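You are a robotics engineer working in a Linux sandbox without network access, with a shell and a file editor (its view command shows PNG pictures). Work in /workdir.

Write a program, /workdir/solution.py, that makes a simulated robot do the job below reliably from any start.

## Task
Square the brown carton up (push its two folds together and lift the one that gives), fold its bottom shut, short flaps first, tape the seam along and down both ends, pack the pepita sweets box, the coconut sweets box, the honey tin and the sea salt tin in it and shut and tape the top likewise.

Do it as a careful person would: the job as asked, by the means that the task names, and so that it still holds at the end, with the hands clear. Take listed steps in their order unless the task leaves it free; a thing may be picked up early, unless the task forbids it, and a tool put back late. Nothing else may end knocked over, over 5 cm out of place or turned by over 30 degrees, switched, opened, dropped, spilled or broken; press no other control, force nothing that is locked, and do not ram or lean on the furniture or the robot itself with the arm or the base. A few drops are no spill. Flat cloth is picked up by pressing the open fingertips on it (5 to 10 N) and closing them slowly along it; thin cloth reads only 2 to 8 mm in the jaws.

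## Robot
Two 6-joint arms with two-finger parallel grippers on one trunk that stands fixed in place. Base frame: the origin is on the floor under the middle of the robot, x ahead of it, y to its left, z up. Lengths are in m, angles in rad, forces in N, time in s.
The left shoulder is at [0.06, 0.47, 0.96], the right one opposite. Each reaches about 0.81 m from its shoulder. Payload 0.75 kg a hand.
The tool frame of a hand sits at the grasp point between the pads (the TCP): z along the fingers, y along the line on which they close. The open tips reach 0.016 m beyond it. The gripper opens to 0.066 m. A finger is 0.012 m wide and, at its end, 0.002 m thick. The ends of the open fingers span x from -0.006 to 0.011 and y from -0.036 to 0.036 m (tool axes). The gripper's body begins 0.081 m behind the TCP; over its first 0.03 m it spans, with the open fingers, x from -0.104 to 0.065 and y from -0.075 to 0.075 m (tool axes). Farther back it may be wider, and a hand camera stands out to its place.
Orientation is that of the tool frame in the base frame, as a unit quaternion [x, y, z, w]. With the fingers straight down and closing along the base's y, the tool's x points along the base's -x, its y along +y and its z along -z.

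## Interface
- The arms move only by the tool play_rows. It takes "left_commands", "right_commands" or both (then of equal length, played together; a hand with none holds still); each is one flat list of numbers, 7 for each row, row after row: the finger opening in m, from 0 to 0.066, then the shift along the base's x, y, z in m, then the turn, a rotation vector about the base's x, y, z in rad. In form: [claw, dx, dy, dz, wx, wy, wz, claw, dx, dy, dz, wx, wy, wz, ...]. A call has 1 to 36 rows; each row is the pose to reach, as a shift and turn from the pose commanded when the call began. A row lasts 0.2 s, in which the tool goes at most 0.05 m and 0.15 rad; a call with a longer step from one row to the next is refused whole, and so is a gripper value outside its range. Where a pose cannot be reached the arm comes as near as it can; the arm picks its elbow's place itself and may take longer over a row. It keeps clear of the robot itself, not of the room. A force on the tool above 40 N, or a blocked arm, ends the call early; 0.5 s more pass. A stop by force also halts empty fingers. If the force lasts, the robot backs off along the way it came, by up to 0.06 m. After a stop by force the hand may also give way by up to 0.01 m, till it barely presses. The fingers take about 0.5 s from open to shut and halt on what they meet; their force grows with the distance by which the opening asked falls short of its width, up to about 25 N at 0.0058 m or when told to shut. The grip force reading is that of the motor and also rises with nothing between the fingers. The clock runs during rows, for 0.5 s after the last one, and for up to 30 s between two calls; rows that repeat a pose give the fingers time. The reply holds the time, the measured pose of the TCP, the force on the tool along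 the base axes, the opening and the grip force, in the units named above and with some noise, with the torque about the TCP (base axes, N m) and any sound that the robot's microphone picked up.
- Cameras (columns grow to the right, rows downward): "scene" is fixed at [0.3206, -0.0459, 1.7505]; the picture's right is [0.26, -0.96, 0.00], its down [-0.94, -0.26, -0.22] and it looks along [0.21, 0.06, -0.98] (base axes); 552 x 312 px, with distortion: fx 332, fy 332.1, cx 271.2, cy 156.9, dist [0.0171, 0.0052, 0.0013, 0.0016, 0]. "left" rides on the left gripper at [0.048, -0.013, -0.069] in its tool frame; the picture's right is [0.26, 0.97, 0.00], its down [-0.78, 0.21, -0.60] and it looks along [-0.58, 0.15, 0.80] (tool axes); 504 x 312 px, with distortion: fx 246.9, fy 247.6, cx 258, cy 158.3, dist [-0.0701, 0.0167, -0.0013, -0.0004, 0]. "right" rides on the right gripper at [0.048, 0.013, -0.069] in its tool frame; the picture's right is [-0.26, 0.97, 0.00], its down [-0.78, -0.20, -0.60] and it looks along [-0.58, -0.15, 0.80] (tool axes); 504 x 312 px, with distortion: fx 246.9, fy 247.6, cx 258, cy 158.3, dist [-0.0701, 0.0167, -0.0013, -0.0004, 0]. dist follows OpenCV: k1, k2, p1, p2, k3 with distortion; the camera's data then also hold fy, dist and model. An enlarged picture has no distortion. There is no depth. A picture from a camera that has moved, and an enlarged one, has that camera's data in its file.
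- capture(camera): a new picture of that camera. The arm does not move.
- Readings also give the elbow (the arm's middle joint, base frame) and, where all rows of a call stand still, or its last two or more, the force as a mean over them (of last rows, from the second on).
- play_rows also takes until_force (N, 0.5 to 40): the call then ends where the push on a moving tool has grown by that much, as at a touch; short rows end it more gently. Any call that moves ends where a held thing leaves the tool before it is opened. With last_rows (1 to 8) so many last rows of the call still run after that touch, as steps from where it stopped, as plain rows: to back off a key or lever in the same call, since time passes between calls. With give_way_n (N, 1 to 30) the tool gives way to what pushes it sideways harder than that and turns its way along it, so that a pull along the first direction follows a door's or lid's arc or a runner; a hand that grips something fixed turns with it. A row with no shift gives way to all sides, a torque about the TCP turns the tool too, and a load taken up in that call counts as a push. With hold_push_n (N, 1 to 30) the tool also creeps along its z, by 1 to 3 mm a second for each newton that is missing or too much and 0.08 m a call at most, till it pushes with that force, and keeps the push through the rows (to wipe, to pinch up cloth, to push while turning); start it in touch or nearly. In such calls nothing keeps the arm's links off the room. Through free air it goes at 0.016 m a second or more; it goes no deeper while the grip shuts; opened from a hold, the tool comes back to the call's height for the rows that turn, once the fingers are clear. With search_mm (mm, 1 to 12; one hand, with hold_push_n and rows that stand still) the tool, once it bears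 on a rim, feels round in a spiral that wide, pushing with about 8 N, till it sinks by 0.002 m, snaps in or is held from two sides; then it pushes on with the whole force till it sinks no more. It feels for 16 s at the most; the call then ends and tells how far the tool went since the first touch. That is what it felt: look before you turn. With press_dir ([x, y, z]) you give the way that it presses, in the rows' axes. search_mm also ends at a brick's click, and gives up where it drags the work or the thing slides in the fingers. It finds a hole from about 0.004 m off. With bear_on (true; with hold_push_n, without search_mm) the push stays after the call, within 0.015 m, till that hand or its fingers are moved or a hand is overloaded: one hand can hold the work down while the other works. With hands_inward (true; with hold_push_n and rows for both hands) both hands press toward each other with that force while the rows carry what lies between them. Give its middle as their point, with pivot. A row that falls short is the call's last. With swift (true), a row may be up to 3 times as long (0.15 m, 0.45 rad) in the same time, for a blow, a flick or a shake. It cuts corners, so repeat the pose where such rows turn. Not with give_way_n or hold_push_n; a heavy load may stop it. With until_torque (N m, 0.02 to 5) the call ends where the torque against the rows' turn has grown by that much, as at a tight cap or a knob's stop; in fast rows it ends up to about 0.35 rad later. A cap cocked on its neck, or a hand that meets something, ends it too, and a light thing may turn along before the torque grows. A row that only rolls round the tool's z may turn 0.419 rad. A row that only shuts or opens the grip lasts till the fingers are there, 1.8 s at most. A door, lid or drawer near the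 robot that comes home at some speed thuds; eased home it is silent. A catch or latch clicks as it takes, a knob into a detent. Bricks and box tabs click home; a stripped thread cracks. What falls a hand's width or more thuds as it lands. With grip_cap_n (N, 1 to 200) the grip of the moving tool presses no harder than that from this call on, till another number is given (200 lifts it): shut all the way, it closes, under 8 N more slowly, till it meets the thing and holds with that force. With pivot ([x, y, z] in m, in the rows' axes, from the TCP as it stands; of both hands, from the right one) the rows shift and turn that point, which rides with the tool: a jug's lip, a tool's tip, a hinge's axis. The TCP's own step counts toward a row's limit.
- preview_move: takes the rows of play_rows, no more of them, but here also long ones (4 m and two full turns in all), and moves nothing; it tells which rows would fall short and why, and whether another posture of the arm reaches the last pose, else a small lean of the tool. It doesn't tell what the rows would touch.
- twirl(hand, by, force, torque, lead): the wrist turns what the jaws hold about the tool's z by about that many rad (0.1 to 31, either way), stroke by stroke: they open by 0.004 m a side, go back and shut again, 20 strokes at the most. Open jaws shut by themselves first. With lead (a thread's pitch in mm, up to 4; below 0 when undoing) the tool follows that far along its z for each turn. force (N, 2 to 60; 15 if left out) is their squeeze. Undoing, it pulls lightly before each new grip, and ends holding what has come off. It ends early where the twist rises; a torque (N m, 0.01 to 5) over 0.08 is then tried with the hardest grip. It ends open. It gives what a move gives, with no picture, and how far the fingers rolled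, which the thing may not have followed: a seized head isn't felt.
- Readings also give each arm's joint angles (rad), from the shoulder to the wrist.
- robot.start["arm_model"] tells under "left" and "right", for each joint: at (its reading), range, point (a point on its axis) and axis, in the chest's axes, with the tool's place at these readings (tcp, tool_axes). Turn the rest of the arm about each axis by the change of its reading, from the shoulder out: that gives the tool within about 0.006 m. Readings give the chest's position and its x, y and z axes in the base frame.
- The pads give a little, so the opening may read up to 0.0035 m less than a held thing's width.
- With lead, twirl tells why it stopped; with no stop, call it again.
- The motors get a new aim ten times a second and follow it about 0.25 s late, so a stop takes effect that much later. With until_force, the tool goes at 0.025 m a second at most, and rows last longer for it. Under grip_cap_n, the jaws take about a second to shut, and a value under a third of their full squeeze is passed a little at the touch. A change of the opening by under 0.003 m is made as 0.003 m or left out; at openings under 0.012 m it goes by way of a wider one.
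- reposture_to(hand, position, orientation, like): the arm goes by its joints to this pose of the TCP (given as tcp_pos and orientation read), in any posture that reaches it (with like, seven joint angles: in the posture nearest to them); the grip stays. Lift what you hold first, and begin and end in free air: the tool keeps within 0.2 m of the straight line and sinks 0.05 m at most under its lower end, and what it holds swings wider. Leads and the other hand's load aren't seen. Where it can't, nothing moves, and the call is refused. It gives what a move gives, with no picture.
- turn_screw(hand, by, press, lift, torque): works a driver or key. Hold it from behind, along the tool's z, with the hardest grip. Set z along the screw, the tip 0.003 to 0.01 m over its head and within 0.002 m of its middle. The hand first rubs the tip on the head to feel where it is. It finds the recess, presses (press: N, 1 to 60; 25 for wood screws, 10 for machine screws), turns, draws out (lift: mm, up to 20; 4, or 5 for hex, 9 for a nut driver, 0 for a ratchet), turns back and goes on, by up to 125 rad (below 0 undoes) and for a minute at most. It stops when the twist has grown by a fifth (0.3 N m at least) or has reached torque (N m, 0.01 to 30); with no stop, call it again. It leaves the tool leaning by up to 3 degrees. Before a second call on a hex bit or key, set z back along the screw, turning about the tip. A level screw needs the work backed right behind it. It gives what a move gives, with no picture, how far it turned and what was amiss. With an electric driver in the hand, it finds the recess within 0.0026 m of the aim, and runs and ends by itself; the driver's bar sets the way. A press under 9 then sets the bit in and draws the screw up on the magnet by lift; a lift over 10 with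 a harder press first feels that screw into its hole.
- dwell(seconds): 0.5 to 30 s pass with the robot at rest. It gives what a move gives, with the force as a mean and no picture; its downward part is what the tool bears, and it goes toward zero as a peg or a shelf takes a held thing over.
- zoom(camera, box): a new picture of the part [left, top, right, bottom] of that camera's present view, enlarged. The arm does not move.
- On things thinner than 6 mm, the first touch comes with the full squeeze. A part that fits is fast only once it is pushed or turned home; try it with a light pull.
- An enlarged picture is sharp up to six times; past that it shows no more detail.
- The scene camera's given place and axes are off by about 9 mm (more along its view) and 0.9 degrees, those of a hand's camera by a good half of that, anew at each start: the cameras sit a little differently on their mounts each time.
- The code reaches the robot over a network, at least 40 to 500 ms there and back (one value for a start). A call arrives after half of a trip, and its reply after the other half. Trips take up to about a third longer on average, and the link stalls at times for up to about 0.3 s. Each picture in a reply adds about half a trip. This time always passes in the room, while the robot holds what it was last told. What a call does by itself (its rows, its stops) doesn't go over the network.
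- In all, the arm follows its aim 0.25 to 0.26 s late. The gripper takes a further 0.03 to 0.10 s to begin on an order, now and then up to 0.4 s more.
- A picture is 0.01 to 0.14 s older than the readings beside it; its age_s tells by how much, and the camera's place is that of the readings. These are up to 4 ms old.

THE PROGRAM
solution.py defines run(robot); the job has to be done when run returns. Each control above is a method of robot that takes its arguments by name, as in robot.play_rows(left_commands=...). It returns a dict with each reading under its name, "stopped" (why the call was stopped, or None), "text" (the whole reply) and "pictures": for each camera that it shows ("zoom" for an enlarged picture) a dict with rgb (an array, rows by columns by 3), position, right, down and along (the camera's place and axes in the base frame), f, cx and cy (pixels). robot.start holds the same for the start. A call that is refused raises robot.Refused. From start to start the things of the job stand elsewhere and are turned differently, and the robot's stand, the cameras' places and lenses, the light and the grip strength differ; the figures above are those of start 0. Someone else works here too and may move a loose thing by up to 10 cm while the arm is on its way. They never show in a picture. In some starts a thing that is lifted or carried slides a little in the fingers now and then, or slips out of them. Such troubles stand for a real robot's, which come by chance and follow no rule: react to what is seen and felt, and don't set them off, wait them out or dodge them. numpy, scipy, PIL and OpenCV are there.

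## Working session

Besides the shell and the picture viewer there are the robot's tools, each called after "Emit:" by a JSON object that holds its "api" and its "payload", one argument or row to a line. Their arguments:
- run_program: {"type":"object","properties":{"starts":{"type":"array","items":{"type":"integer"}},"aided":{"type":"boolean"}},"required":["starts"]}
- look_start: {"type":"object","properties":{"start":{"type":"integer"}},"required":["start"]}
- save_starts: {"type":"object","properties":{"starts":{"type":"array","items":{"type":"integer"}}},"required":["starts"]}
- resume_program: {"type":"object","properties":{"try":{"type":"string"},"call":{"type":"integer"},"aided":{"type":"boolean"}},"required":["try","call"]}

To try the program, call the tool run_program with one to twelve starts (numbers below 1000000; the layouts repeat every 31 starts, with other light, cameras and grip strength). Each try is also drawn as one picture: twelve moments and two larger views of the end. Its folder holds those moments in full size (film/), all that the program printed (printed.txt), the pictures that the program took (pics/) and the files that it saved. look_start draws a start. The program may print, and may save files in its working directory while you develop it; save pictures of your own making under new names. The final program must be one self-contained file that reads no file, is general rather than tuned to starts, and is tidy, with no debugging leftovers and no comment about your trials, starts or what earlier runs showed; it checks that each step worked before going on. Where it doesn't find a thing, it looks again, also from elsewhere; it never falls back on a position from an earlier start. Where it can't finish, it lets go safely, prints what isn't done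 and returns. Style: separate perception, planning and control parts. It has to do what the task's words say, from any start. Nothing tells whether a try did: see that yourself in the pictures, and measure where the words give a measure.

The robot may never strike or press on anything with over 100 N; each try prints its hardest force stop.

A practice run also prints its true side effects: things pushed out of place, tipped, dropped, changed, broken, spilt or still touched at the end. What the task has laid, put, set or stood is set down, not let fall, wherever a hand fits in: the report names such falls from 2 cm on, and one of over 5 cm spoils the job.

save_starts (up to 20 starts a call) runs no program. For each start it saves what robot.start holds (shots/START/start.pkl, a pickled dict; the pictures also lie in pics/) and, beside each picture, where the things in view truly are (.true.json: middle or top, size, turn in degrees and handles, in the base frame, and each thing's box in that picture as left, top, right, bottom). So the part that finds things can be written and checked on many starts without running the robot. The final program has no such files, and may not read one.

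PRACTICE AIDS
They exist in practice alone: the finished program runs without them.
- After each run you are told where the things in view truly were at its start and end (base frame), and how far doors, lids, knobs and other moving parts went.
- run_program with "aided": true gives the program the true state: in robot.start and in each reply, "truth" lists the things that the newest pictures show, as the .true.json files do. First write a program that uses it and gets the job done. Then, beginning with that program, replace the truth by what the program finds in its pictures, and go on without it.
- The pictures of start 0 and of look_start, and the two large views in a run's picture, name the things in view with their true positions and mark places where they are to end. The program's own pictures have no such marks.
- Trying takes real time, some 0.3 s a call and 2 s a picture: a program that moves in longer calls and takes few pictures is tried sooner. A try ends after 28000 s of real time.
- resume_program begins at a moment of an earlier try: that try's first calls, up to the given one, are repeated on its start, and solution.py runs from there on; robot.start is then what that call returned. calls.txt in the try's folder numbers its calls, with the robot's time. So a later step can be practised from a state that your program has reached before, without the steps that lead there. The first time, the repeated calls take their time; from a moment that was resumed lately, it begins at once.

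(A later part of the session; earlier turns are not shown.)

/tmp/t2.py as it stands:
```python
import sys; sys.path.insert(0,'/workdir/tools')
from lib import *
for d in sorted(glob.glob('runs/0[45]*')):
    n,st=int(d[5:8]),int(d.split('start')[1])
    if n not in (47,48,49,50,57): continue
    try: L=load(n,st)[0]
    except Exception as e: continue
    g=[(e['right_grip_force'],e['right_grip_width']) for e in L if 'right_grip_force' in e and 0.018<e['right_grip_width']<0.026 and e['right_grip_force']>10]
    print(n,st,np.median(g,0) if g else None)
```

```bash
cd /workdir; cat tools/mk; cat tools/dryall; cat tools/dry; cat tools/from; tools/mk; time tools/dryall
```

```text
#!/usr/bin/env python3
"""mk final | mk [exp.py] [run[/start]:call]  -> solution.py"""
import sys, base64, py_compile
exec(open('/workdir/tools/lib.py').read()); os.chdir('/workdir')
src = ''.join(open(f).read() for f in sorted(glob.glob('part/*.py')))
if 'final' not in sys.argv:
    res = []
    for a in sys.argv[1:]:
        if ':' in a:
            r, n = a.split(':'); r = tuple(map(int, r.split('/')))
            log, marks = load(*r); res.append((int(n), base64.b64encode(marks[max(m for m in marks if m <= int(n))]), max(e.get('t', 0) for e in log if e['n'] <= int(n))))
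    src += 'RESUME = %r\nJOB_LINE, DEV_LINE = %d, %d\n' % (res, src[:src.index('class Job')].count('\n'), src.count('\n'))
    src += ''.join(open(f).read() for f in ['tools/dev.py'] + [a for a in sys.argv[1:] if a.endswith('.py')])
open('solution.py', 'w').write(src); py_compile.compile('solution.py', doraise=True)
#!/bin/bash
cd /workdir; tools/mk; (tools/dry 0 1 2 3 4 5 6 7 8 9 > /tmp/d1 2>&1 &  tools/dry 10 11 12 13 14 15 16 17 18 19 > /tmp/d2 2>&1; wait); cat /tmp/d1 /tmp/d2 | grep -v '^$' | grep -E '^--|Error' | sed 's/The carton is packed and taped shut./ OK/' | cut -c1-170
#!/usr/bin/env python3
"""dry START... -- run solution.py on a kinematic mock; perception returns what is expected"""
import sys, os, signal, glob, json, pickle
signal.alarm(560)
G = dict(__name__='sol', glob=glob, json=json, os=os); exec(compile(open('/workdir/solution.py').read(), 'solution.py', 'exec'), G)
exec(open('/workdir/tools/world.py').read().split('\n', 1)[1], G); exec(open('/workdir/tools/mock.py').read(), G)
os.makedirs('/tmp/dry', exist_ok=True); os.chdir('/tmp/dry')
for st in sys.argv[1:]:
    print('--', st, end=' '); G['DEV'].update(log=[], marks={}); G['DEV'].pop('job', 0); G['run'](G['Mock'](int(st)))
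#!/bin/bash
# from STEP run/start:call...  (0 find 1 room 2 square 3 stand 4 bottom 5 turn 6 move 7-10 pack 11 top)
n=$1; shift; sed "s/FIRST/$n/" /workdir/exp/s7.py > /tmp/from.py; /workdir/tools/mk /tmp/from.py "$@"
-- 0 ff100 mf100 ssccnf100 flat 24.0 stmmf100 f100 pf100 f100 pf100 f100 f100 pf100 f100 pmccnf100 flat 24.0 sf100 f100 p OK
-- 1 ff100 mf100 ssccnf100 flat 24.0 stmmf100 f100 pf100 f100 pf100 f100 f100 pf100 f100 f100 f100 pmccnf100 flat 24.0 sf100 f100 p OK
-- 2 ff100 mf100 f100 ssccnf100 flat 24.0 stmmf100 f100 pf100 f100 pf100 f100 pf100 f100 pmccnf100 flat 24.0 sf100 f100 p OK
-- 3 ff100 mf100 ssccnf100 flat 24.0 stmmf100 f100 pf100 f100 pf100 f100 pf100 f100 pmccnf100 flat 24.0 sf100 f100 p OK
-- 4 ff100 mf100 ssccnf100 flat 24.0 stmmf100 f100 pf100 f100 pf100 f100 pf100 f100 pmccnmf100 flat 27.0 sf100 f100 p OK
-- 5 ff100 mf100 ssccnf100 flat 24.0 stmmf100 f100 pf100 f100 pf100 f100 pf100 f100 pmccnf100 flat 24.0 sf100 f100 p OK
-- 6 ff100 mf100 ssccnf100 flat 24.0 stmmf100 f100 pf100 f100 pf100 f100 pf100 f100 pmccnf100 flat 24.0 sf100 f100 p OK
-- 7 ff100 mf100 ssccnf100 flat 24.0 stmmf100 f100 pf100 f100 pf100 f100 pf100 f100 pmccnf100 flat 24.0 sf100 f100 p OK
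-- 8 ff100 mf100 ssccnf100 flat 24.0 stmmf100 f100 pf100 f100 pf100 f100 pf100 f100 pmccnf100 flat 24.0 sf100 f100 p OK
-- 9 ff100 mf100 f100 ssccnf100 flat 24.0 stmmf100 f100 pf100 f100 pf100 f100 pf100 f100 pmccnf100 flat 24.0 sf100 f100 p OK
-- 10 ff100 mf100 ssccnf100 flat 24.0 stmmf100 f100 pf100 f100 pf100 f100 pf100 f100 pmccnf100 flat 24.0 sf100 f100 p OK
-- 11 ff100 mf100 ssccnf100 flat 24.0 stmmf100 f100 pf100 f100 pf100 f100 pf100 f100 pmccnf100 flat 24.0 sf100 f100 p OK
-- 12 ff100 mf100 ssccnf100 flat 24.0 stmmf100 f100 pf100 f100 pf100 f100 pf100 f100 pmccnf100 flat 24.0 sf100 f100 p OK
-- 13 ff100 mf100 ssccnf100 flat 24.0 stmmf100 f100 pf100 f100 pf100 f100 pf100 f100 pmccnf100 flat 24.0 sf100 f100 p OK
-- 14 ff100 mf100 ssccnf100 flat 24.0 stmmf100 f100 pf100 f100 pf100 f100 f100 pf100 f100 pmccnf100 flat 24.0 sf100 f100 p OK
-- 15 ff100 mf100 ssccnf100 flat 24.0 stmmf100 f100 pf100 f100 pf100 f100 pf100 f100 pmccnf100 flat 24.0 sf100 f100 p OK
-- 16 ff100 mf100 ssccnf100 flat 24.0 stmmf100 f100 pf100 f100 pf100 f100 pf100 f100 pmccnf100 flat 24.0 sf100 f100 p OK
-- 17 ff100 mf100 f100 ssccnf100 flat 24.0 stmmf100 f100 pf100 f100 pf100 f100 pf100 f100 pmccnf100 flat 24.0 sf100 f100 p OK
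-- 18 ff100 mf100 ssccnf100 flat 24.0 stmmf100 f100 pf100 f100 pf100 f100 pf100 f100 pmccnf100 flat 27.0 sf100 f100 p OK
-- 19 ff100 mf100 f100 ssccnf100 flat 24.0 stmmf100 f100 pf100 f100 pf100 f100 pf100 f100 pmccnf100 flat 27.0 sf100 f100 p OK
real	2m35.543s
user	4m54.047s
sys	0m2.753s
```

```bash
cd /workdir; cat part/5_control.py
```

```text
# ======================================================================================================
# Control
# ======================================================================================================

class Slip(Setback):
    """What a hand held has left it."""


class Arm:
    """One arm's readings and what it was last told. Its orders allow for the joints' give and friction."""

    def __init__(self, side, readings):
        self.side = side
        self.nominal = self.kinematics = Kinematics(side)
        self.read(readings)
        self.opening = min(self.width, OPEN)
        self.hold_nothing()
        self.lose_track()

    def hold_nothing(self):
        self.carried, self.load = [], []
        self.contact = (0, 0, 0)      # the point that pushes, in the hand's frame

    def read(self, readings):
        self.q = np.delete(vec(*readings[f'{self.side}_joint angles']), 2)
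        self.force = vec(*readings[f'{self.side}_wrist_force'])
        self.torque = vec(*readings[f'{self.side}_ft_torque'])
        self.width = readings[f'{self.side}_grip_width']

    def lose_track(self):
        """Take the measured pose for the commanded one, which is not known at the start or after a stop."""
        self.goal_q, self.order = self.q, self.tool_pose(self.q)
        self.push, self.strain, self.trim, self.heading = np.zeros(3), np.zeros(6), np.zeros(6), np.zeros(6)
        self.on_track = False

    @property
    def pose(self):
        return self.kinematics.hand(self.q)

    @property
    def goal(self):
        return self.kinematics.hand(self.goal_q)

    def balls(self):
        return self.kinematics.balls(self.q, self.width, self.carried)

    def tool_pose(self, q):
        return self.nominal.hand(q) @ inverse(FINGERTIPS)

    def postures_along(self, path):
        both = self.kinematics.postures(path)
        q = both[np.abs(both[:, 0] - self.goal_q).sum(1).argmin()]
        if not ((q[1:] > JOINT_LOW) & (q[1:] < JOINT_HIGH) & (np.abs(np.diff(q, axis=0)) < 1)).all():
            raise Setback(f'the {self.side} hand cannot reach')
        return q[1:]

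    def orders(self, postures, pushes):
        """The tool poses to command so that the arm goes through the postures, pushing with these forces."""
        links = self.kinematics.links(postures)
        weight = sum(self.kinematics.torques(links, link, point, -9.81 * mass * Z)
                     for link, mass, point in [*LINK_MASSES, *self.load])
        strains = self.kinematics.torques(links, 6, self.contact, pushes) * JOINT_GIVE
        told = []
        for q, sag, strain in zip(postures, weight * JOINT_GIVE, strains):
            self.heading = np.clip(self.heading + (q + strain - self.goal_q - self.strain) / 0.003, -1, 1)
            self.trim = self.trim * math.exp(-np.abs(q - self.goal_q).max() / 0.3)
            self.goal_q, self.strain = q, strain
            told.append(q + strain - sag + self.heading * JOINT_DRAG + self.trim)
        self.push = pushes[-1]
        return self.tool_pose(np.array(told))


class Rig:
    """Moves the arms and takes the pictures."""

    def __init__(self, robot):
        self.robot = robot
        self.arms = {side: Arm(side, robot.start) for side in SIDES}
        self.calibration = Calibration()
        self.sounds = ''

    def adopt(self, calibration):
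        self.calibration = calibration
        for side, arm in self.arms.items():
            arm.kinematics = calibration.arm(side)

    def call(self, control, sides, **arguments):
        try:
            reply = getattr(self.robot, control)(**arguments)
        except self.robot.Refused as refusal:
            trouble = f'refused: {refusal}'
        else:
            for arm in self.arms.values():
                arm.read(reply)
            self.sounds += str(reply.get('heard', ''))
            trouble = reply['stopped'] or next((key for key in reply if 'out of reach' in key), None)
        if trouble:
            for side in sides:
                self.arms[side].lose_track()
            raise (Slip if 'left the tool' in trouble else Setback)(trouble)

    def play(self, orders, **options):
        """Command these tool poses, in rows no longer than the robot takes."""
        paths = filled_in([np.concatenate([[self.arms[side].order], poses]) for side, poses in orders.items()],
                          0.049, 8.4)
        for first in range(1, len(paths[0]), 36):
            commands = {}
            for side, path in zip(orders, paths):
                arm, poses = self.arms[side], path[first:first + 36]
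                rows = np.c_[np.full(len(poses), arm.opening), place_of(poses - arm.order),
                             turn_of(poses @ inverse(arm.order))]
                commands[f'{side}_commands'], arm.order = rows.ravel().tolist(), poses[-1]
            self.call('play_rows', orders, **commands, **options)

    def follow(self, paths, speed=0.1, pushes=None, openings=None, **options):
        """Lead one hand, or both in step, through poses. A push builds up along the way and stays till the next move."""
        ways = [np.concatenate([[self.arms[side].goal], np.reshape(path, (-1, 4, 4))]) for side, path in paths.items()]
        postures = {side: self.arms[side].postures_along(path)
                    for side, path in zip(paths, filled_in(ways, 0.2 * speed, min(7.0, 2 + 50 * speed)))}
        orders = {}
        for side, q in postures.items():
            arm = self.arms[side]
            arm.opening = (openings or {}).get(side, arm.opening)
            orders[side] = arm.orders(q, np.linspace(arm.push, (pushes or {}).get(side, 0 * Z), len(q) + 1)[1:])
        self.play(orders, **options)

    def move(self, side, path, speed=0.1, push=0 * Z):
        self.follow({side: path}, speed, {side: push})

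    def grip(self, side, opening, force=200):
        """Open or close a hand where it stands. The robot takes what gives way in the jaws for lost, so go on then."""
        goal, push = self.arms[side].goal, self.arms[side].push
        for _ in range(3):
            with contextlib.suppress(Slip):
                self.follow({side: [goal] * 3}, pushes={side: push}, openings={side: opening}, grip_cap_n=force)
                return

    def settle(self, *sides, tolerance=0.0012):
        """Trim the orders till the hands stand at their goals or meet firm resistance."""
        for _ in range(3):
            arms = [arm for arm in map(self.arms.get, sides)
                    if length(place_of(arm.goal - arm.pose)) > tolerance and length(arm.force) < 10]
            for arm in arms:
                arm.trim = arm.trim + 0.8 * np.clip(arm.goal_q - arm.q, -0.03, 0.03)
                arm.heading = np.clip(arm.heading + (arm.goal_q - arm.q) / 0.004, -1, 1)
            if arms:
                self.follow({arm.side: arm.goal for arm in arms}, pushes={arm.side: arm.push for arm in arms})

    def swing(self, side, q):
        """Go to a posture by the joints, which also makes the commanded pose known."""
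        arm = self.arms[side]
        arm.order, arm.on_track = arm.orders(q[None], np.zeros((1, 3)))[0], True
        self.call('reposture_to', [side], hand=side, position=place_of(arm.order).tolist(),
                  orientation=Rotation.from_matrix(arm.order[:3, :3]).as_quat().tolist(),
                  like=np.insert(q, 2, 0).tolist())

    def travel(self, side, route):
        """Go along a route of postures: in rows where the wrist is bent, by the joints where it is straight."""
        arm, way = self.arms[side], []
        for start, end in zip(route, route[1:]):
            hands = arm.kinematics.hand(np.linspace(start, end, 11))
            rows = max(length(np.diff(place_of(hands), axis=0)).max() / 0.0045, np.abs(end - start).max() / 0.25,
                       length(turn_of(hands[1:] @ inverse(hands[:-1]))).max() / 0.0135)
            way.extend(np.linspace(start, end, 2 + int(rows * (1.5 if arm.carried else 1)))[1:])
        bends = np.abs(np.r_[route[0][4], np.array(way)[:, 4]])
        straight = np.minimum(bends[1:], bends[:-1]) < STRAIGHT_WRIST - 0.01
        for by_joints, stretch in itertools.groupby(zip(straight, way), lambda pair: pair[0]):
            q = np.array([posture for _, posture in stretch])
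            if by_joints:
                self.swing(side, q[-1])
            else:
                self.play({side: arm.orders(q, np.zeros((len(q), 3)))})
        if not arm.on_track:
            self.swing(side, route[-1])

    def wait(self, seconds):
        self.call('dwell', [], seconds=seconds)

    def view(self, camera, box=None):
        """A new picture, enlarged from the box if one is given."""
        if box is None:
            picture = self.robot.capture(camera=camera)['pictures'][camera]
        else:
            picture = self.robot.zoom(camera=camera, box=[int(round(edge)) for edge in box])['pictures']['zoom']
        view = View(picture, camera, self.arms[camera].q if camera in SIDES else None)
        view.pose = self.calibration.camera_poses([view])[0]
        view.balls = tuple(map(np.concatenate, zip(*(arm.kinematics.balls(arm.q, arm.width)
                                                     for arm in self.arms.values()))))
        return view


class Taper:
    """Leads the tape gun in the right hand over the carton, which the left hand holds down."""

    def __init__(self, lookout, carton_pose, aside):
        self.lookout, self.rig = lookout, lookout.rig
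        self.frame, self.axes = carton_pose @ shift(y=aside), carton_pose[:3, :3]
        self.left, self.right = self.rig.arms.values()
        self.hold, self.drift = inverse(ROLLER) @ ON_HANDLE, np.zeros(3)
        self.twist = self.tilt = 0.0       # of the wrist, and of the gun in the fingers
        self.unbroken, self.parted = True, False

    def move(self, place, push=0 * Z):
        """Bring the roller to a place. The next move makes up for how far from it the roller has ended."""
        goal = roller_at(*place) @ ROLLER
        self.rig.follow({'left': self.left.goal, 'right': self.frame @ at(self.drift) @ goal @ self.hold @ about_z(self.twist)},
                        0.05, {'left': self.axes @ vec(-0.4 * push[0], 0, -19 if place[1] < 0 else -16), 'right': self.axes @ push})
        hand = inverse(self.frame) @ self.right.pose
        miss = place_of(hand @ inverse(self.hold) - goal)
        if push.any():         # the roller stays on the card as the handle gives in the fingers
            arc = np.cross(hand[:3, 2], place_of(goal - hand))
            self.tilt = -math.degrees((miss @ push) / (arc @ push))
            miss += arc * math.radians(self.tilt)
        self.drift = np.clip(self.drift - 0.7 * miss, -0.018, 0.018) * (push == 0)
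        if length(miss) > 0.03:
            raise Setback('the tape gun has caught on something')

    def fly(self, places, joined_on=True):
        """Lead the roller through the air. Tape that is still joined on must not snap meanwhile."""
        self.twist, self.rig.sounds = 0.0, ''
        for place in places:
            self.move(place)
        self.unbroken &= not (joined_on and 'snap' in self.rig.sounds)
        print('FS' * ('snap' in self.rig.sounds), end='')

    def line_up(self, places, swivel=0.0):
        """Fly through the places, and at the last allow for the gun's give as it is seen and for the swivel to come."""
        self.fly(places)
        for _ in range(3):
            give = self.lookout.gun_give() + vec(swivel, 0, 0, 0, 0)
            print('[sw%.1f %.0f %s]' % (*give[:2], np.round(give[2:] * 1e3).astype(int)), end=' ')
            before, self.hold = self.hold, inverse(given_way(*give) @ ROLLER) @ ON_HANDLE
            change = length(place_of(inverse(self.hold) - inverse(before)))
            # A swivelled gun is left leaning a little, for it swivels on if it is held quite upright.
            holds = about_y(np.linspace(np.clip(give[0], -2, 4), give[0], 5)) @ self.hold
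            self.hold = easiest(holds, lambda hold: 5 * self.lookout.planner.rated(
                'right', self.frame @ roller_at(*places[-1]) @ ROLLER @ hold, 0.023, ['carton'])[0], 'lead the tape gun')
            self.fly(places[-1:])
            if change < 0.015:
                break

    def bearing(self, way):
        """The roller's push along a way, as the wrist's torque tells it, and that push's lever."""
        into_hand = (self.right.pose @ about_z(self.tilt))[:3, :3].T
        torque = (into_hand @ self.right.torque - np.cross(GUN_BALANCE, into_hand @ (-9.81 * GUN_MASS * Z)))[2]
        lever = np.cross(self.right.contact, into_hand @ self.axes @ -way)[2]
        return torque / lever, lever

    def press(self, place, way, force):
        """Roll to a place. The handle gives in the fingers, so the wrist twists on till the roller bears there.

        Gives what was heard.
        """
        self.rig.sounds = ''
        for gain in (4, 7, 10, 10, 10, 0):
            self.move(place, force * way)
            borne, lever = self.bearing(way)
            if borne > force - 0.3:
                break
            self.twist = np.clip(self.twist - np.clip(gain * lever * (force + 0.4 - borne), -4, 4), -16, 16)
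        print('%.1f/%.0f%s' % (borne, self.twist, self.rig.sounds.replace('rip', 'r').replace('snap', 'S').replace(', ', '')), end=' ')
        if borne < 0.5 * force and 'snap' not in self.rig.sounds:
            raise Setback('the roller does not bear on the carton')
        return self.rig.sounds

    def roll(self, places, way, force):
        """Lay tape through the places. It rips as it unrolls, so a silent stretch is rolled again, harder."""
        heard = self.press(places[0], way, force)
        for start, end in zip(places, places[1:]):
            heard += self.press(end, way, force)
            for harder in (0.4, 0.8)[:1 + self.unbroken]:
                if 'rip' not in heard:
                    self.line_up(np.array([end, start]) - 0.012 * vec(way[0], way[2], 0))
                    heard += self.press(start, way, force + harder) + self.press(end, way, force + harder)
            # On the far wall a snap does no harm: it comes where the roller leaves the other seam's tape.
            self.unbroken &= 'rip' in heard and ('snap' not in heard or way[0] < 0)
            heard = ''
        print('|', end=' ')

    def roll_out(self, places, force):
        """Roll on to the top's edge. The more twist the gun has needed, the more it trails and the lower it hangs."""
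        self.move(places[0] - 0.0015 * self.twist * X, -force * Z)
        self.frame = raised(self.frame, 0.0012 * self.twist)

    def cut(self, places):
        """Tilt the blade onto the tape till it is heard to part."""
        lowest, *tilted = places
        self.press(lowest, X, 5)
        for place in tilted:
            if 'snap' in self.press(place, X, 5):
                break
        self.parted = True
```

```bash
cd /workdir; cat part/6_lookout.py; cat tools/dev.py
```

```text
class Lookout:
    """Takes pictures with the fixed camera and with the free hands, and keeps track of where things are."""

    def __init__(self, rig, planner):
        self.rig, self.planner = rig, planner
        self.overview = View(rig.robot.start['pictures']['scene'], 'scene')
        self.table_z = self.table_front = None
        self.poses, self.shapes = {}, {}

    def go(self, side, q):
        self.rig.travel(side, self.planner.route(side, q))

    def note(self, name, shape, pose):
        self.poses[name], self.shapes[name] = pose, placed(shape, pose)
        self.planner.put_shape(name, self.shapes[name])

    def forget(self, name):
        self.shapes.pop(name, None)
        self.planner.forget(name)

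    def lose(self, name, point):
        """A thing has fallen from over a point, so it is next looked for around there."""
        self.forget(name)
        self.poses[name] = upright(max(point[0], self.table_front + 0.15), point[1], self.poses[name][2, 3], 0)

    def hand_view(self, side, q):
        self.go(side, q)
        self.rig.follow({side: self.rig.arms[side].goal}, openings={side: OPEN})
        return self.rig.view(side)

    def scene_view(self, target, radius):
        pixels = self.overview.pixels(target + radius * np.vstack([np.eye(3), -np.eye(3)]) @ self.overview.pose[:3, :3].T)
        half = self.overview.size / 2 * np.clip((np.ptp(pixels, axis=0) / self.overview.size).max(), 1 / 6, 1)
        middle = np.clip(pixels.mean(0), half, self.overview.size - half)
        return self.rig.view('scene', np.r_[middle - half, middle + half])

    def views_of(self, target, radius, hands, elsewhere=False, steepness=0.5):
        """Pictures of a place from these hands, which keep out of the fixed camera's way, and from that."""
        views = []
        for side in hands:
            arm = self.rig.arms[side]
            q, eyes = self.planner.viewpoints(side, target, 0.16 + radius, 0.34 + radius)
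            if len(q):
                centres, radii = arm.kinematics.balls(q, OPEN)
                aside = (length(np.cross(centres - target, unit(self.overview.eye - target))) - radii).min(1)
                way = np.abs(q - arm.q).max(1)
                cost = (np.abs(way - 1.2 * elsewhere) + 30 * np.maximum(radius - aside, 0)
                        + 20 * np.maximum(steepness - unit(eyes - target)[:, 2], 0))
                views.append(self.hand_view(side, q[cost.argmin()]))
        return views + [self.scene_view(target, radius)]

    def screened(self, views, *looked_for):
        for view in views:
            view.screens = [part for name, shape in self.shapes.items() if name not in looked_for for part in shape]
            view.screens.append(PLATFORM)
        return views

    def survey(self):
        """Calibrate the arms and cameras, then find the table and all that is on it."""
        self.planner.put('table', [(0.18, -1, 0), (1.4, 1, 0.85)])
        self.planner.put('leaflet', [(0.58, -1, 0), (1.4, 1, 1.04)])
        for side in SIDES:
            self.go(side, RESTING)
        size = self.overview.size
        views = [self.rig.view('scene', np.r_[size * corner, size * corner + size / 2])
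                 for corner in itertools.product((0, 0.5), repeat=2)]
        views.append(self.scene_view(vec(0.75, -0.2, 0.85), 0.2))
        for stops in (6, 4, 4):
            for side, target in zip(SIDES, (vec(0.55, 0.05, 0.75), vec(0.55, -0.35, 0.75))):
                tour = self.planner.tour(side, [target, vec(0.68, -0.2, 0.8)], stops)
                views += [self.hand_view(side, q) for q in tour]
                self.go(side, RESTING)
            calibration, marks, doubt = calibrated(views)
            if doubt < 0.002:
                break
        else:
            raise Setback('the pictures do not fit together')
        self.rig.adopt(calibration)
        for view, pose in zip(views, calibration.camera_poses(views)):
            view.balls = moved(pose @ inverse(view.pose), view.balls[0]), view.balls[1]
            view.pose = pose
        self.take_stock(self.screened(views), marks)

    def take_stock(self, views, marks):
        front, right, left = table_extent(views, NOMINAL_TABLE_Z)
        middle = vec(front + 0.2, (left + right) / 2, NOMINAL_TABLE_Z)
        pose, _ = located(FLAT_CARTON, views, middle + 0.17 * Y, 0.18, range(-45, 46, 6), 0.015, 0.01)
        self.note('carton', FLAT_CARTON, pose)
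        self.table_z = middle[2] = pose[2, 3]
        self.table_front, right, left = table_extent(views, self.table_z)
        self.planner.put('table', [(self.table_front, right, 0), (1.4, left, self.table_z)])
        self.planner.put('leaflet', *leaflet_extent(marks, middle))
        pose, _ = located(TAPE_GUN, views, middle + [0, -0.3, GUN_HALF_THICK], 0.25, range(-50, 51, 10), 0.012)
        self.note('tape gun', TAPE_GUN, pose)
        for name, solid in GOODS.items():
            pose, _ = located([(solid, np.eye(4))], views, middle + [0, 0.33, BOARD_HEIGHT], 0.27, yaws_of(name))
            self.note_good(name, pose)
        among = np.mean([place_of(self.poses[name]) for name in GOODS], 0) - BOARD_HEIGHT * Z
        self.note('board', BOARD, located(BOARD, self.screened(views), among, 0.05, range(0, 180, 6))[0])

    def find(self, name, shape, hands, yaws, radius, bar=0.45):
        """Look for an upright thing around its last known place, and again from elsewhere if need be."""
        last, views = self.poses[name], []
        middle = np.mean([moved(pose, solid.corners).mean(0) for solid, pose in placed(shape, last)], 0)
        for look in range(3):
            views = self.screened(views[:-1] + self.views_of(middle, radius + 0.04 * look, hands, look > 0), name)
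            pose, match = located(shape, views, place_of(last), 0.12 + 0.08 * look, yaws)
            print('f%.0f' % (100 * match), end=' ')
            if match > bar - 0.07 * look:
                self.note(name, shape, pose)
                return pose
        raise Unseen(f'the {name} is not to be seen')

    def find_fallen_gun(self, place):
        """Look for the tape gun in each of its rests, from afar and then closely. Gives its upright frame and its roll."""
        last = place_of(self.poses['tape gun'])
        for point in (last, place_of(place), last + 0.22 * X):
            for radius, step in ((0.3, 0.02), (0.06, 0.01)):
                views = self.screened(self.views_of(point, 0.14 + radius / 2, ['right']), 'tape gun')
                found = {roll: located(resting_gun(roll), views, point, radius, range(0, 360, 15), step) for roll in GUN_RESTS}
                roll = max(found, key=lambda one: found[one][1])
                pose, match = found[roll]
                point = place_of(pose)
                print('fallen', roll, point, '%.0f' % yaw_of(pose), ['%.2f' % f[1] for f in found.values()])
            corners = moved(pose @ GUN_RESTS[roll], GUN_CORNERS)
            if match > 0.3 and self.planner.distances(corners, ('table', 'tape gun')).min() > -0.001:
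                self.note('tape gun', resting_gun(roll), pose)
                return pose, roll
        raise Unseen('the tape gun is not to be seen')

    def find_good(self, name, hands):
        """Look for one of the goods, which stands on the board or on the table."""
        for _ in range(2):
            pose = self.find(name, [(GOODS[name], np.eye(4))], hands, yaws_of(name), 0.06)
            on_board = np.abs(place_of(inverse(self.poses['board']) @ pose)).max() < 0.1
            rise = self.table_z + BOARD_HEIGHT * on_board - pose[2, 3]
            if abs(rise) < 0.002:
                return pose
            self.note_good(name, raised(pose, rise))
        return self.poses[name]

    def note_good(self, name, pose):
        self.note(name, [(GOODS[name], np.eye(4))], pose)

    def find_packed(self, name):
        """Look down into the carton for one of the goods."""
        middle = place_of(self.poses['carton'])
        views = self.screened(self.views_of(middle, 0.13, ['right'], steepness=0.97), name)
        pose, match = located([(GOODS[name], np.eye(4))], views, middle + (0.01 - ON_BOTTOM) * Z, 0.08, yaws_of(name),
                              height_doubt=0.004)
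        print('packed %.2f' % match, end=' ')
        if match < 0.35:
            raise Unseen(f'the {name} is neither on the table nor in the carton')
        self.poses[name] = pose
        self.forget(name)

    def gun_give(self, slides=(0,)):
        """How the tape gun has given in the right hand's fingers."""
        gun = self.rig.arms['right'].pose @ inverse(ON_HANDLE)
        give = gun_give(self.scene_view(place_of(gun @ shift(max(slides) / 2 - 0.03)), 0.125), gun, slides)
        if give is None:
            raise Unseen('the tape gun is not to be seen in the hand')
        return give

    def gun_slide(self):
        """How far the tape gun has slid along its handle, if that is more than it gives anyway."""
        slide = gun_slide(self.rig.view('right'), self.rig.arms['right'].pose @ inverse(ON_HANDLE))
        with contextlib.suppress(Unseen):
            slide = max(slide, self.gun_give(np.arange(0, 0.11, 0.02))[2])
        print('slide %.0f' % (slide * 1e3), end=' ')
        return slide * (slide > 0.035)

    def sees_tape(self, carton):
        bare = bare_spots(carton, self.screened(self.views_of(place_of(carton.pose), 0.14, SIDES), 'carton'))
        print('bare', bare, end=' ')
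        return bare < 2

    def confirm(self, name, hands):
        """Make sure, from where the hands are, that a thing has not been moved since it was found."""
        corners = np.vstack([moved(pose, solid.corners) for solid, pose in self.shapes[name]])
        views = [self.rig.view(side) for side in hands]
        views.append(self.scene_view(corners.mean(0), 0.03 + np.ptp(corners, axis=0).max() / 2))
        offset, match = displacement(self.shapes[name], self.screened(views, name))
        if length(offset) > 0.007 or match < 0.15:
            print('confirm', name, offset * 1e3, match)
            raise Setback(f'the {name} has been moved')

    def find_carton(self, expected, hands=SIDES, radius=0.12, others=()):
        """Look for the opened carton, which is expected to be as given, or as one of the others, but may stand elsewhere."""
        views = []
        for look in range(3):
            views = views[:-1] + self.views_of(place_of(expected.pose), 0.17 + 0.03 * look, hands, look > 0)
            found = [measured_carton(guess, self.screened(views, 'carton'), radius, self.table_front)
                     for guess in (expected, *others)]
            print('m' + '/'.join('%.0f' % (100 * f[1]) for f in found), end=' ')
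            carton, match = max(found, key=lambda one: one[1] * (1.3 if one is found[0] else 1))
            if match > 0.3 - 0.04 * look:
                self.note('carton', carton.shape, carton.pose)
                return carton
        raise Setback('the carton is not as it should be')




# ---------------------------------------------------------------- development only
import base64, io, pickle, sys, time, traceback, zlib
np.set_printoptions(precision=3, suppress=True, linewidth=200)
DEV = dict(n=0, log=[], truth={}, marks={}, t=0)


class _P(pickle.Pickler):
    def persistent_id(self, o):
        if isinstance(o, Spy): return 'robot'
        if isinstance(o, type) and globals().get(o.__name__) is o and o.__module__ == Rig.__module__: return o.__name__
        if isinstance(o, np.ndarray) and o.size > 100000: return 'none'


class _U(pickle.Unpickler):
    def persistent_load(self, k): return DEV['robot'] if k == 'robot' else None if k == 'none' else globals()[k]


def freeze(o):
    b = io.BytesIO(); _P(b).dump(o); return zlib.compress(b.getvalue())


def thaw(b): return _U(io.BytesIO(zlib.decompress(b))).load()


def where():
    return '>'.join('%s:%d' % (f.name, f.lineno) if f.lineno > JOB_LINE else f.name for f in traceback.extract_stack() if f.filename == Rig.play.__code__.co_filename and f.lineno < DEV_LINE and f.name not in ('run', 'call', 'play', 'follow', '<listcomp>'))


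class Spy:
    def __init__(s, robot):
        s.r, s.start, s.Refused = robot, robot.start, robot.Refused
        s.note('start', {}, robot.start)

    def note(s, name, kw, r):
        for t in r.get('truth', []): DEV['truth'][t['name'].replace('brown carton ', '')] = t
        e = {k: v for k, v in r.items() if k not in ('pictures', 'text', 'arm_model')}
        DEV['t'] = r.get('t', DEV['t'])
        e.update(n=DEV['n'], name=name, where=where())
        if 'job' in DEV: e['arms'] = {k: (a.goal, a.pose, a.push, a.opening) for k, a in DEV['job'].rig.arms.items() if 'left_tcp_pos' not in r or a.read(r) is None}
        DEV['log'].append(e)

    def __getattr__(s, name):
        def f(**kw):
            DEV['n'] += 1
            try: r = getattr(s.r, name)(**kw)
            except s.Refused as e:
                print(DEV['n'], 'REFUSED', name, str(e)[:200], where()); raise
            s.note(name, kw, r)
            return r
        return f


def mark(tag):
    DEV['marks'][DEV['n']] = freeze((DEV['job'], DEV['truth'])); DEV['log'][-1].setdefault('tags', []).append(tag)


def angles(T):
    return ' '.join(''.join(w[0] for w in n.replace('brown carton ', '').replace('back', 'K').split()).upper() + '=%d' % round(t['now']) for n, t in sorted(T.items()) if 'now' in t and abs(t['now']) > 2.5 and abs(t['now'] - 90) > .9 and 'back wall' not in n and 'right wall' not in n)


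def state(tag=''):
    T = {t['name']: t for t in DEV['log'][-1].get('truth', [])}; j = DEV['job']
    print(DEV['n'], tag, angles(T), *[(a.force.round(0).astype(int), (place_of(a.pose - a.goal) * 1e3).round().astype(int))[k] for a in (j.left, j.right) for k in (0, 1)])


def compare(tag=''):
    j = DEV['job']; T = DEV['truth']; c = j.carton; t = T.get('brown carton')
    out = '%d t%d %s' % (DEV['n'], DEV['t'], tag)
    if c is not None and t: out += ' carton %s yaw %.1f sk %.0f fl %s | true %s %.1f %s' % (place_of(c.pose), yaw_of(c.pose), c.skew, np.round(c.upper).astype(int), vec(*t['centre']), t['yaw'], angles(T))
    else: out += ' ' + ' '.join('%s %s' % (n[:3], np.r_[1e3 * (place_of(p @ shift(y=-.1 * (n == 'carton'))) - T[m]['centre'])[:2], wrapped(yaw_of(p) - T[m]['yaw'], 90) * ('tin' not in n)].round().astype(int)) for n, p in j.lookout.poses.items() for m in [{'carton': 'brown carton', 'tape gun': 'red tape gun'}.get(n, n)] if m in T) + ' table %.3f %.3f' % (j.lookout.table_z, j.lookout.table_front)
    print(out)


def goods(*names):
    T = DEV['truth']; j = DEV['job']; t = T['brown carton']; C = upright(*t['centre'], t['yaw']) @ shift(y=-.072); C = upright(*place_of(C)[:2], .73, wrapped(t['yaw'], 180))
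    for n in names or GOODS:
        print(DEV['n'], n[:4], (moved(inverse(C), [T[n]['centre']])[0] * 1e3).round().astype(int), round(wrapped(T[n]['yaw'] - t['yaw'], 180)), 'seen', (place_of(inverse(j.carton.pose) @ j.lookout.poses[n]) * 1e3 + [0, 0, 54]).round().astype(int))


_view = Rig.view
def _logged_view(self, *a):
    v = _view(self, *a); DEV['log'][-1]['view'] = v; return v
Rig.view = _logged_view
_init = Setback.__init__
def _told(self, *a):
    _init(self, *a); print(DEV['n'], 'SETBACK', str(self)[:160], where())
Setback.__init__ = _told


def run(robot):
    RESUME = min(globals()['RESUME'], key=lambda r: abs(r[2] - robot.start['t']), default=None)
    DEV['n'] = RESUME[0] if RESUME else 0
    robot = DEV['robot'] = Spy(robot)
    if RESUME and RESUME[1]:
        job, DEV['truth'] = thaw(base64.b64decode(RESUME[1]))
    else:
        if 'scene' not in robot.start['pictures']:
            robot.start = {**robot.start, 'pictures': robot.capture(camera='scene')['pictures']}
        job = Job(robot)
    DEV['job'] = job
    try:
        main(job) if 'main' in globals() else job.run()
    except Exception:
        print(''.join(traceback.format_exc().splitlines(True)[-7:]) * (sys.exc_info()[0] is not Setback))
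    finally:
        mark('end')
        for e in DEV['log']:
            if 'view' in e: e['view']._colours = {}
        open('log.bin', 'wb').write(freeze((DEV['log'], DEV['marks'])))
        print('calls', DEV['n'], 't', DEV['t'])
Arm.contact = (0, 0, 0); Job.setbacks = Job.strips = 0; Job.gun_fallen = False
if __name__ != 'sol':
    def print(*a, **k):
        with open('out.txt', 'a') as f: __import__('builtins').print(*a, **k, file=f)
        if a and str(a[0]).startswith(('Not done', 'The carton')): __import__('builtins').print(str(a[0])[:50])
```

```bash
cd /workdir; cat part/4z_plans.py | sed -n 1,241p; cat exp/t2.py exp/s7.py
```

```text
HULL = np.array(list(itertools.product(np.linspace(-0.105, 0.105, 7), np.linspace(-0.075, 0.075, 5),
                                       (-ON_FLAPS, -ON_BOTTOM, 0.03, ON_FLAPS))))


def by_nearness(poses, start):
    """Upright poses, ordered by how little they are shifted and turned from the start."""
    return sorted(poses, key=lambda pose: length(place_of(pose - start)[:2])
                  + 0.002 * abs(wrapped(yaw_of(pose) - yaw_of(start))))


def grid(xs, ys, z, yaws):
    return [upright(x, y, z, yaw) for x, y, yaw in itertools.product(xs, ys, yaws)]


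class Plans:
    """Chooses, among the ways to do a piece of work, one that suits this room."""

    def __init__(self, planner, table_z, table_front):
        self.planner, self.table_z, self.table_front = planner, table_z, table_front

    def ease(self, side, path, opening=0.0, touching=('carton',), carried=()):
        return self.planner.rated(side, path, opening, touching, carried)[0]

    def room(self, poses, overhang=0.0):
        """The ease with which the carton fits on the table in these poses."""
        points = moved(poses, HULL)
        low = points[..., 2] < self.table_z + 0.02
        return min(self.planner.distances(points, ('table', 'carton')).min() / 0.025,
                   (points[low][:, 0].min(initial=9) - self.table_front + overhang + 0.015) / 0.02)

    def retreat(self, side, pose, opening):
        """The pose to which a hand best goes straight to get clear of whatever it is at."""
        def gain(end):
            path = np.linspace(pose, end, 8)
            q = self.planner.arms[side].kinematics.postures(path)[0]
            gaps = self.planner.clearance(side, q, opening, other_arm=True) if (q[1:, 2] > JOINT_LOW[2]).all() else -1
            return np.minimum(gaps, 0.03).mean() - 0.02 * length(place_of(end - pose))

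        return max((raised(backed(pose, back), up) for back in (0, 0.03, 0.07) for up in (0, 0.03, 0.07, 0.15)), key=gain)

    def stroke_ease(self, stroke, path):
        return self.ease(stroke.side, path, stroke.opening, ('carton', 'tape gun')[:1 + bool(stroke.carried)],
                         stroke.carried)

    def stroke(self, name, pose):
        return easiest(STROKES[name].paths, lambda path: self.stroke_ease(STROKES[name], pose @ path), name)

    def work_ease(self, pose, late=False):
        """The ease of shutting and taping the carton in this pose, and of turning it over if it stands on its flaps.

        Late in the work, when its short flaps are folded, it may overhang the table but must leave reach to spare.
        """
        on_flaps = pose[2, 3] - self.table_z > 0.1
        strokes = [(stroke, spun(pose, 0.008 * late, 0, 0) if stroke.carried else pose)
                   for name, stroke in (STROKES if on_flaps else SEALING).items() if not (late and name in SHORT_FOLDS)]
        return least(itertools.chain([self.room(pose, 0.02 * (late or not on_flaps))], (
            most(self.stroke_ease(stroke, place @ path) for path in stroke.paths) for stroke, place in strokes)))

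    def work_pose(self, height, late=False):
        poses = grid(np.arange(0.38, 0.58, 0.015), np.arange(-0.22, -0.03, 0.02), self.table_z + height,
                     range(-24, 13, 6))
        return easiest(by_nearness(poses, upright(0.44, -0.1, 0, -4)), lambda pose: self.work_ease(pose, late),
                       'work on the carton')

    def stand_up_paths(self, lying, standing, twists=(0,)):
        """The right hand's paths to stand the carton up. A twisted pinch first turns the carton as it lies."""
        for twist in twists:
            edge = place_of(lying.pose @ pinch(lying, NEAR, 0, 0.012, 0, 0))
            poses = standing_up(at(edge) @ about_z(twist) @ at(-edge) @ lying.pose, standing)
            if self.room(poses[1:], 0.05) > 0.2:
                for roll, (lean, along) in itertools.product((0, 180), PINCH_LEANS):
                    yield poses @ pinch(lying, NEAR, along, 0.022, lean, roll)

    def stand_up(self, lying, standing):
        return easiest(self.stand_up_paths(lying, standing, (0, -8, -15, 8)), lambda path: 1.5 * self.pinch_ease(path),
                       'stand the carton up')

    def pinch_ease(self, path):
        return self.ease('right', joined(backed(path[0], 0.045), path), 0.04)

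    def fold_ease(self, side, path):
        return min(self.ease(side, path) / 0.45, 1)

    def dragging_flat(self, flat):
        """The right hand's path to bring the flat carton where both hands get at its folds, or None if they do."""
        def ease(pose):
            corners = moved(pose @ FLAT_CARTON[0][1], FLAT_CARTON[0][0].edges[:, 0])
            return least(itertools.chain(
                [(moved(pose, [(0, -0.17, 0)])[0, 0] - self.table_front - 0.07) / 0.01,
                 1 if pose is flat else self.planner.distances(corners, ('table', 'carton')).min() / 0.02],
                (most(self.fold_ease(side, opening_up(side, hold, pose)) for hold in FOLD_HOLDS) for side in SIDES)))

        steps = np.arange(-0.12, 0.121, 0.02)
        pose = easiest([flat] + by_nearness(np.array(grid(steps, steps, 0, [0])) @ flat, flat), ease, 'open the carton')
        if pose is not flat:
            return easiest([slid(flat, pose) @ pressing_flat(lean) for lean in (0, 10, 20)],
                           lambda path: self.ease('right', hovering(path), OPEN), 'move the flat carton')
        return None

    def squaring(self, flat, standing):
        """Where to slide the opened carton so that it can be stood up, and each hand's hold in its fold."""
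        holds = {side: [(hold, later) for hold in FOLD_HOLDS if self.fold_ease(side, opening_up(side, hold, flat)) > 0.2
                        for later in (hold, (52, 18, hold[2]), (54, 30, hold[2]))] for side in SIDES}

        def eases(bed):
            yield self.room(standing_up(bed @ LYING, standing), 0.04)
            yield 2 * most(map(self.pinch_ease, self.stand_up_paths(Carton(bed @ LYING), standing)))
            for side in SIDES:
                yield most(self.fold_ease(side, squaring(side, hold, flat, bed)) for hold in holds[side])

        beds = grid(np.arange(0.4, 0.57, 0.02), np.arange(-0.24, -0.05, 0.03), self.table_z, (-24, -12, 0, 12))
        bed = easiest([flat] + by_nearness(np.array(beds) @ shift(y=0.1), flat), lambda bed: least(eases(bed)),
                      'square the carton up')
        return bed, {side: easiest(holds[side], lambda hold: self.fold_ease(side, squaring(side, hold, flat, bed)),
                                   'hold the folds') for side in SIDES}

    def shifting(self, carton, end):
        """The right hand's path as it slides the standing carton by one of its flaps."""
        return easiest([slid(carton.pose, end) @ pinch(carton, flap, 0, 0.04 - 0.0006 * abs(lean), lean, roll)
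                        for lean in (0, 18, -18, 30, -30) for flap in (RIGHT, NEAR) for roll in (0, 180)],
                       self.pinch_ease, 'shift the carton')

    def gun_room(self, poses):
        return min(self.planner.distances(moved(poses, GUN_CORNERS), ('table', 'tape gun')).min() / 0.03,
                   (poses[..., 0, 3].min() - self.table_front - 0.03) / 0.02)

    def gun_aside(self, gun):
        """A place for the tape gun that leaves more room for the work."""
        return easiest([spun(gun, dx, dy, 0) for dy in (-0.11, -0.08, -0.05) for dx in (0, -0.04, 0.04)], lambda spot: min(
            self.gun_room(spot), self.ease('right', slid(gun, spot) @ ON_HANDLE, 0.05, ['tape gun'])), 'move the tape gun')

    def hoisting_spot(self, gun, carton_pose):
        """Where to slide the tape gun so that it can be hoisted and carried through the whole stroke."""
        def eases(spot):
            there, back = carrying_gun(spot, carton_pose)
            yield self.gun_room(slid(gun, spot, 4)[1:])
            yield self.ease('right', joined(slid(gun, spot), hoisting(spot)) @ ON_HANDLE, 0.03, ['tape gun'])
            yield 2 * self.ease('right', there, 0.03, ['tape gun'], CARRIED_GUN)
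            yield 2 * self.ease('right', back, 0.03, ['tape gun'], CARRIED_GUN)
            yield 4 * self.ease('right', joined(hoisting(spot) @ ON_HANDLE, there, carton_pose @ taping(), back),
                                0.03, ['tape gun', 'carton'])

        spots = grid(np.arange(0.34, 0.59, 0.04), np.arange(-0.68, -0.35, 0.04), gun[2, 3], (-30, -15, 0, 15))
        return easiest([gun] + by_nearness(spots, gun), lambda spot: least(eases(spot)), 'take up the tape gun')

    def righting_gun(self, gun, roll, place):
        """The spot near its place to which a fallen tape gun is slid by its handle, and the right hand's path."""
        spots = grid(place[0, 3] + vec(0, -0.04, 0.04), place[1, 3] + vec(0, 0.04, -0.04), gun[2, 3], (0, -15, 15))
        return easiest(((spot, righting(gun, roll, spot, tip, aimed(0, pitch, turn))) for spot in spots
                        if self.gun_room(slid(gun, spot)[3:] @ GUN_RESTS[roll]) > 0
                        for tip in TIPPING[roll] for pitch in (90, 70, 110, 50) for turn in (0, 180)),
                       lambda way: 2 * self.ease('right', joined(backed(way[1][0], 0.06), way[1]), 0.04, ['tape gun']),
                       'take the tape gun by its handle')

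    def drawing_gun(self, gun, roll, place):
        """The right hand's path as it presses on a fallen tape gun and draws it toward its place."""
        resting = gun @ GUN_RESTS[roll]
        top = np.r_[place_of(resting @ TAPE_GUN[0][1])[:2], moved(resting, GUN_CORNERS)[:, 2].max()]
        outward, onward = (math.degrees(math.atan2(way[1], way[0])) for way in (
            top - place_of(self.planner.arms['right'].kinematics.mount), place_of(place - gun)))
        steps = [at(0.1 * about_z(onward + aside)[:3, 0]) for aside in (0, 30, -30, 60, -60)]
        return easiest([joined(np.eye(4), step) @ at(top) @ aimed(outward, pitch) for step in steps
                        if self.gun_room(step @ resting) > 0 for pitch in range(70, 10, -10)],
                       lambda path: 2 * self.ease('right', hovering(path), 0.035, ['tape gun']), 'get at the tape gun')

    def tape_legs(self, carton_pose):
        def ease(flatter):
            return 4 * self.stroke_ease(STROKES['tape the seam'], carton_pose @ taping(flatter))

        return tape_legs(easiest((10, 7, 4, 0), ease, 'tape the seam'))

    def turning(self, start):
        """Where the carton is set down once it is turned over, and each hand's path in two parts."""
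        def paths(name, end):
            side = STROKES[name].side
            return [(start @ path, turning_over(side, path, start, end, sense))
                    for path in STROKES[name].paths for sense in (1, -1)[:1 + (side == 'right')]]

        def ease(name, parts):
            return self.stroke_ease(STROKES[name], joined(*parts))

        names, steps = ('bear the carton', 'turn the carton'), np.arange(-0.06, 0.061, 0.02)
        below = raised(start, ON_BOTTOM - ON_FLAPS)
        end = easiest(by_nearness(np.array(grid(steps, steps, 0, [0])) @ below, below), lambda end: least(itertools.chain(
            [self.room(end, 0.01)], (1.5 * most(ease(name, parts) for parts in paths(name, end)) for name in names))),
            'turn the carton over')
        return end, {STROKES[name].side: easiest(paths(name, end), lambda parts: ease(name, parts), name) for name in names}

    def packing_pose(self):
        """A place for the open carton, so far to the right that the goods can be handed over beside it."""
        poses = grid(np.arange(0.42, 0.57, 0.02), np.arange(-0.34, -0.21, 0.02), self.table_z + ON_BOTTOM, (6, 15))
        return easiest(by_nearness(poses, upright(0.47, -0.3, 0, 12)), lambda pose: least(itertools.chain(
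            [self.room(pose)], (self.ease('right', pose @ slot.path, OPEN) for slot in SLOTS.values()))), 'pack the carton')

    def packing_ease(self, name, path):
        return min(self.ease('right', joined(backed(path[0], 0.06), path), OPEN, [*GOODS, 'carton']),
                   self.ease('right', joined(backed(path[0], 0.06), path[:2]), OPEN, [name]))

    def packings(self, name, pose, carton_pose):
        return [packing(name, same, carton_pose) for same in alike(name, pose)]

    def within_reach(self, name, pose, carton_pose):
        """The ease with which the right hand packs one of the goods from this pose."""
        return most(self.packing_ease(name, path) for path in self.packings(name, pose, carton_pose))

    def pack(self, name, pose, carton_pose):
        return easiest(self.packings(name, pose, carton_pose), lambda path: self.packing_ease(name, path), f'pack the {name}')

    def handing_ease(self, name, path):
        return self.ease('left', joined(backed(path[0], 0.06), path, backed(path[-1], 0.06)), OPEN, [name])

    def grips(self, name, pose):
        """The ways for the left hand to take one of the goods: each a pose that looks the same, and a hold."""
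        return [(same, hold) for hold in holds_on(name) for same in alike(name, pose)
                if self.handing_ease(name, hovering([same @ hold], 0.065)[::-1]) > 0.3]

    def dragging_box(self, name, pose):
        """The left hand's path to draw a box nearer that is too far off to be grasped."""
        outward = place_of(pose - self.planner.arms['left'].kinematics.mount)
        pose = max(alike(name, pose), key=lambda same: same[:3, 1] @ outward)
        return easiest([slid(pose, pose @ shift(y=-0.09)) @ pressing_box(name, pitch) for pitch in range(60, 20, -6)],
                       lambda path: self.ease('left', hovering(path), 0.035, [name]), f'get at the {name}')

    def handing_over(self, name, pose, carton_pose):
        """The left hand's path as it sets one of the goods down where the right hand gets at it."""
        def paths(spot):
            outline = moved(spot, GOODS[name].edges[:, 0])
            if (self.planner.distances(outline, ('table', name)).min() > 0.012
                    and self.within_reach(name, spot, carton_pose) > 0.5):
                ends = [spot] if name.endswith('box') else []
                for (same, hold), turn in itertools.product(grips, (0, 180) if ends else (0, 20, -20)):
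                    end = (spot if ends else at(place_of(spot - same)) @ same) @ about_z(turn)
                    yield lifted_across(same, end) @ hold

        grips = self.grips(name, pose)
        spots = grid(np.arange(max(0.33, self.table_front + 0.05), 0.56, 0.03), np.arange(-0.12, 0.08, 0.02), self.table_z,
                     (-20, 0, 20, 40) if name.endswith('box') else [0])
        return easiest((path for spot in by_nearness(spots, upright(0.38, -0.02, 0, 5)) for path in paths(spot)),
                       lambda path: 1.5 * self.handing_ease(name, path), f'hand the {name} over')




def main(job):
    job.tape_seam(job.hold_flaps()); print('WHOLE')


def main(job):
    job.run(FIRST)
    goods()
```

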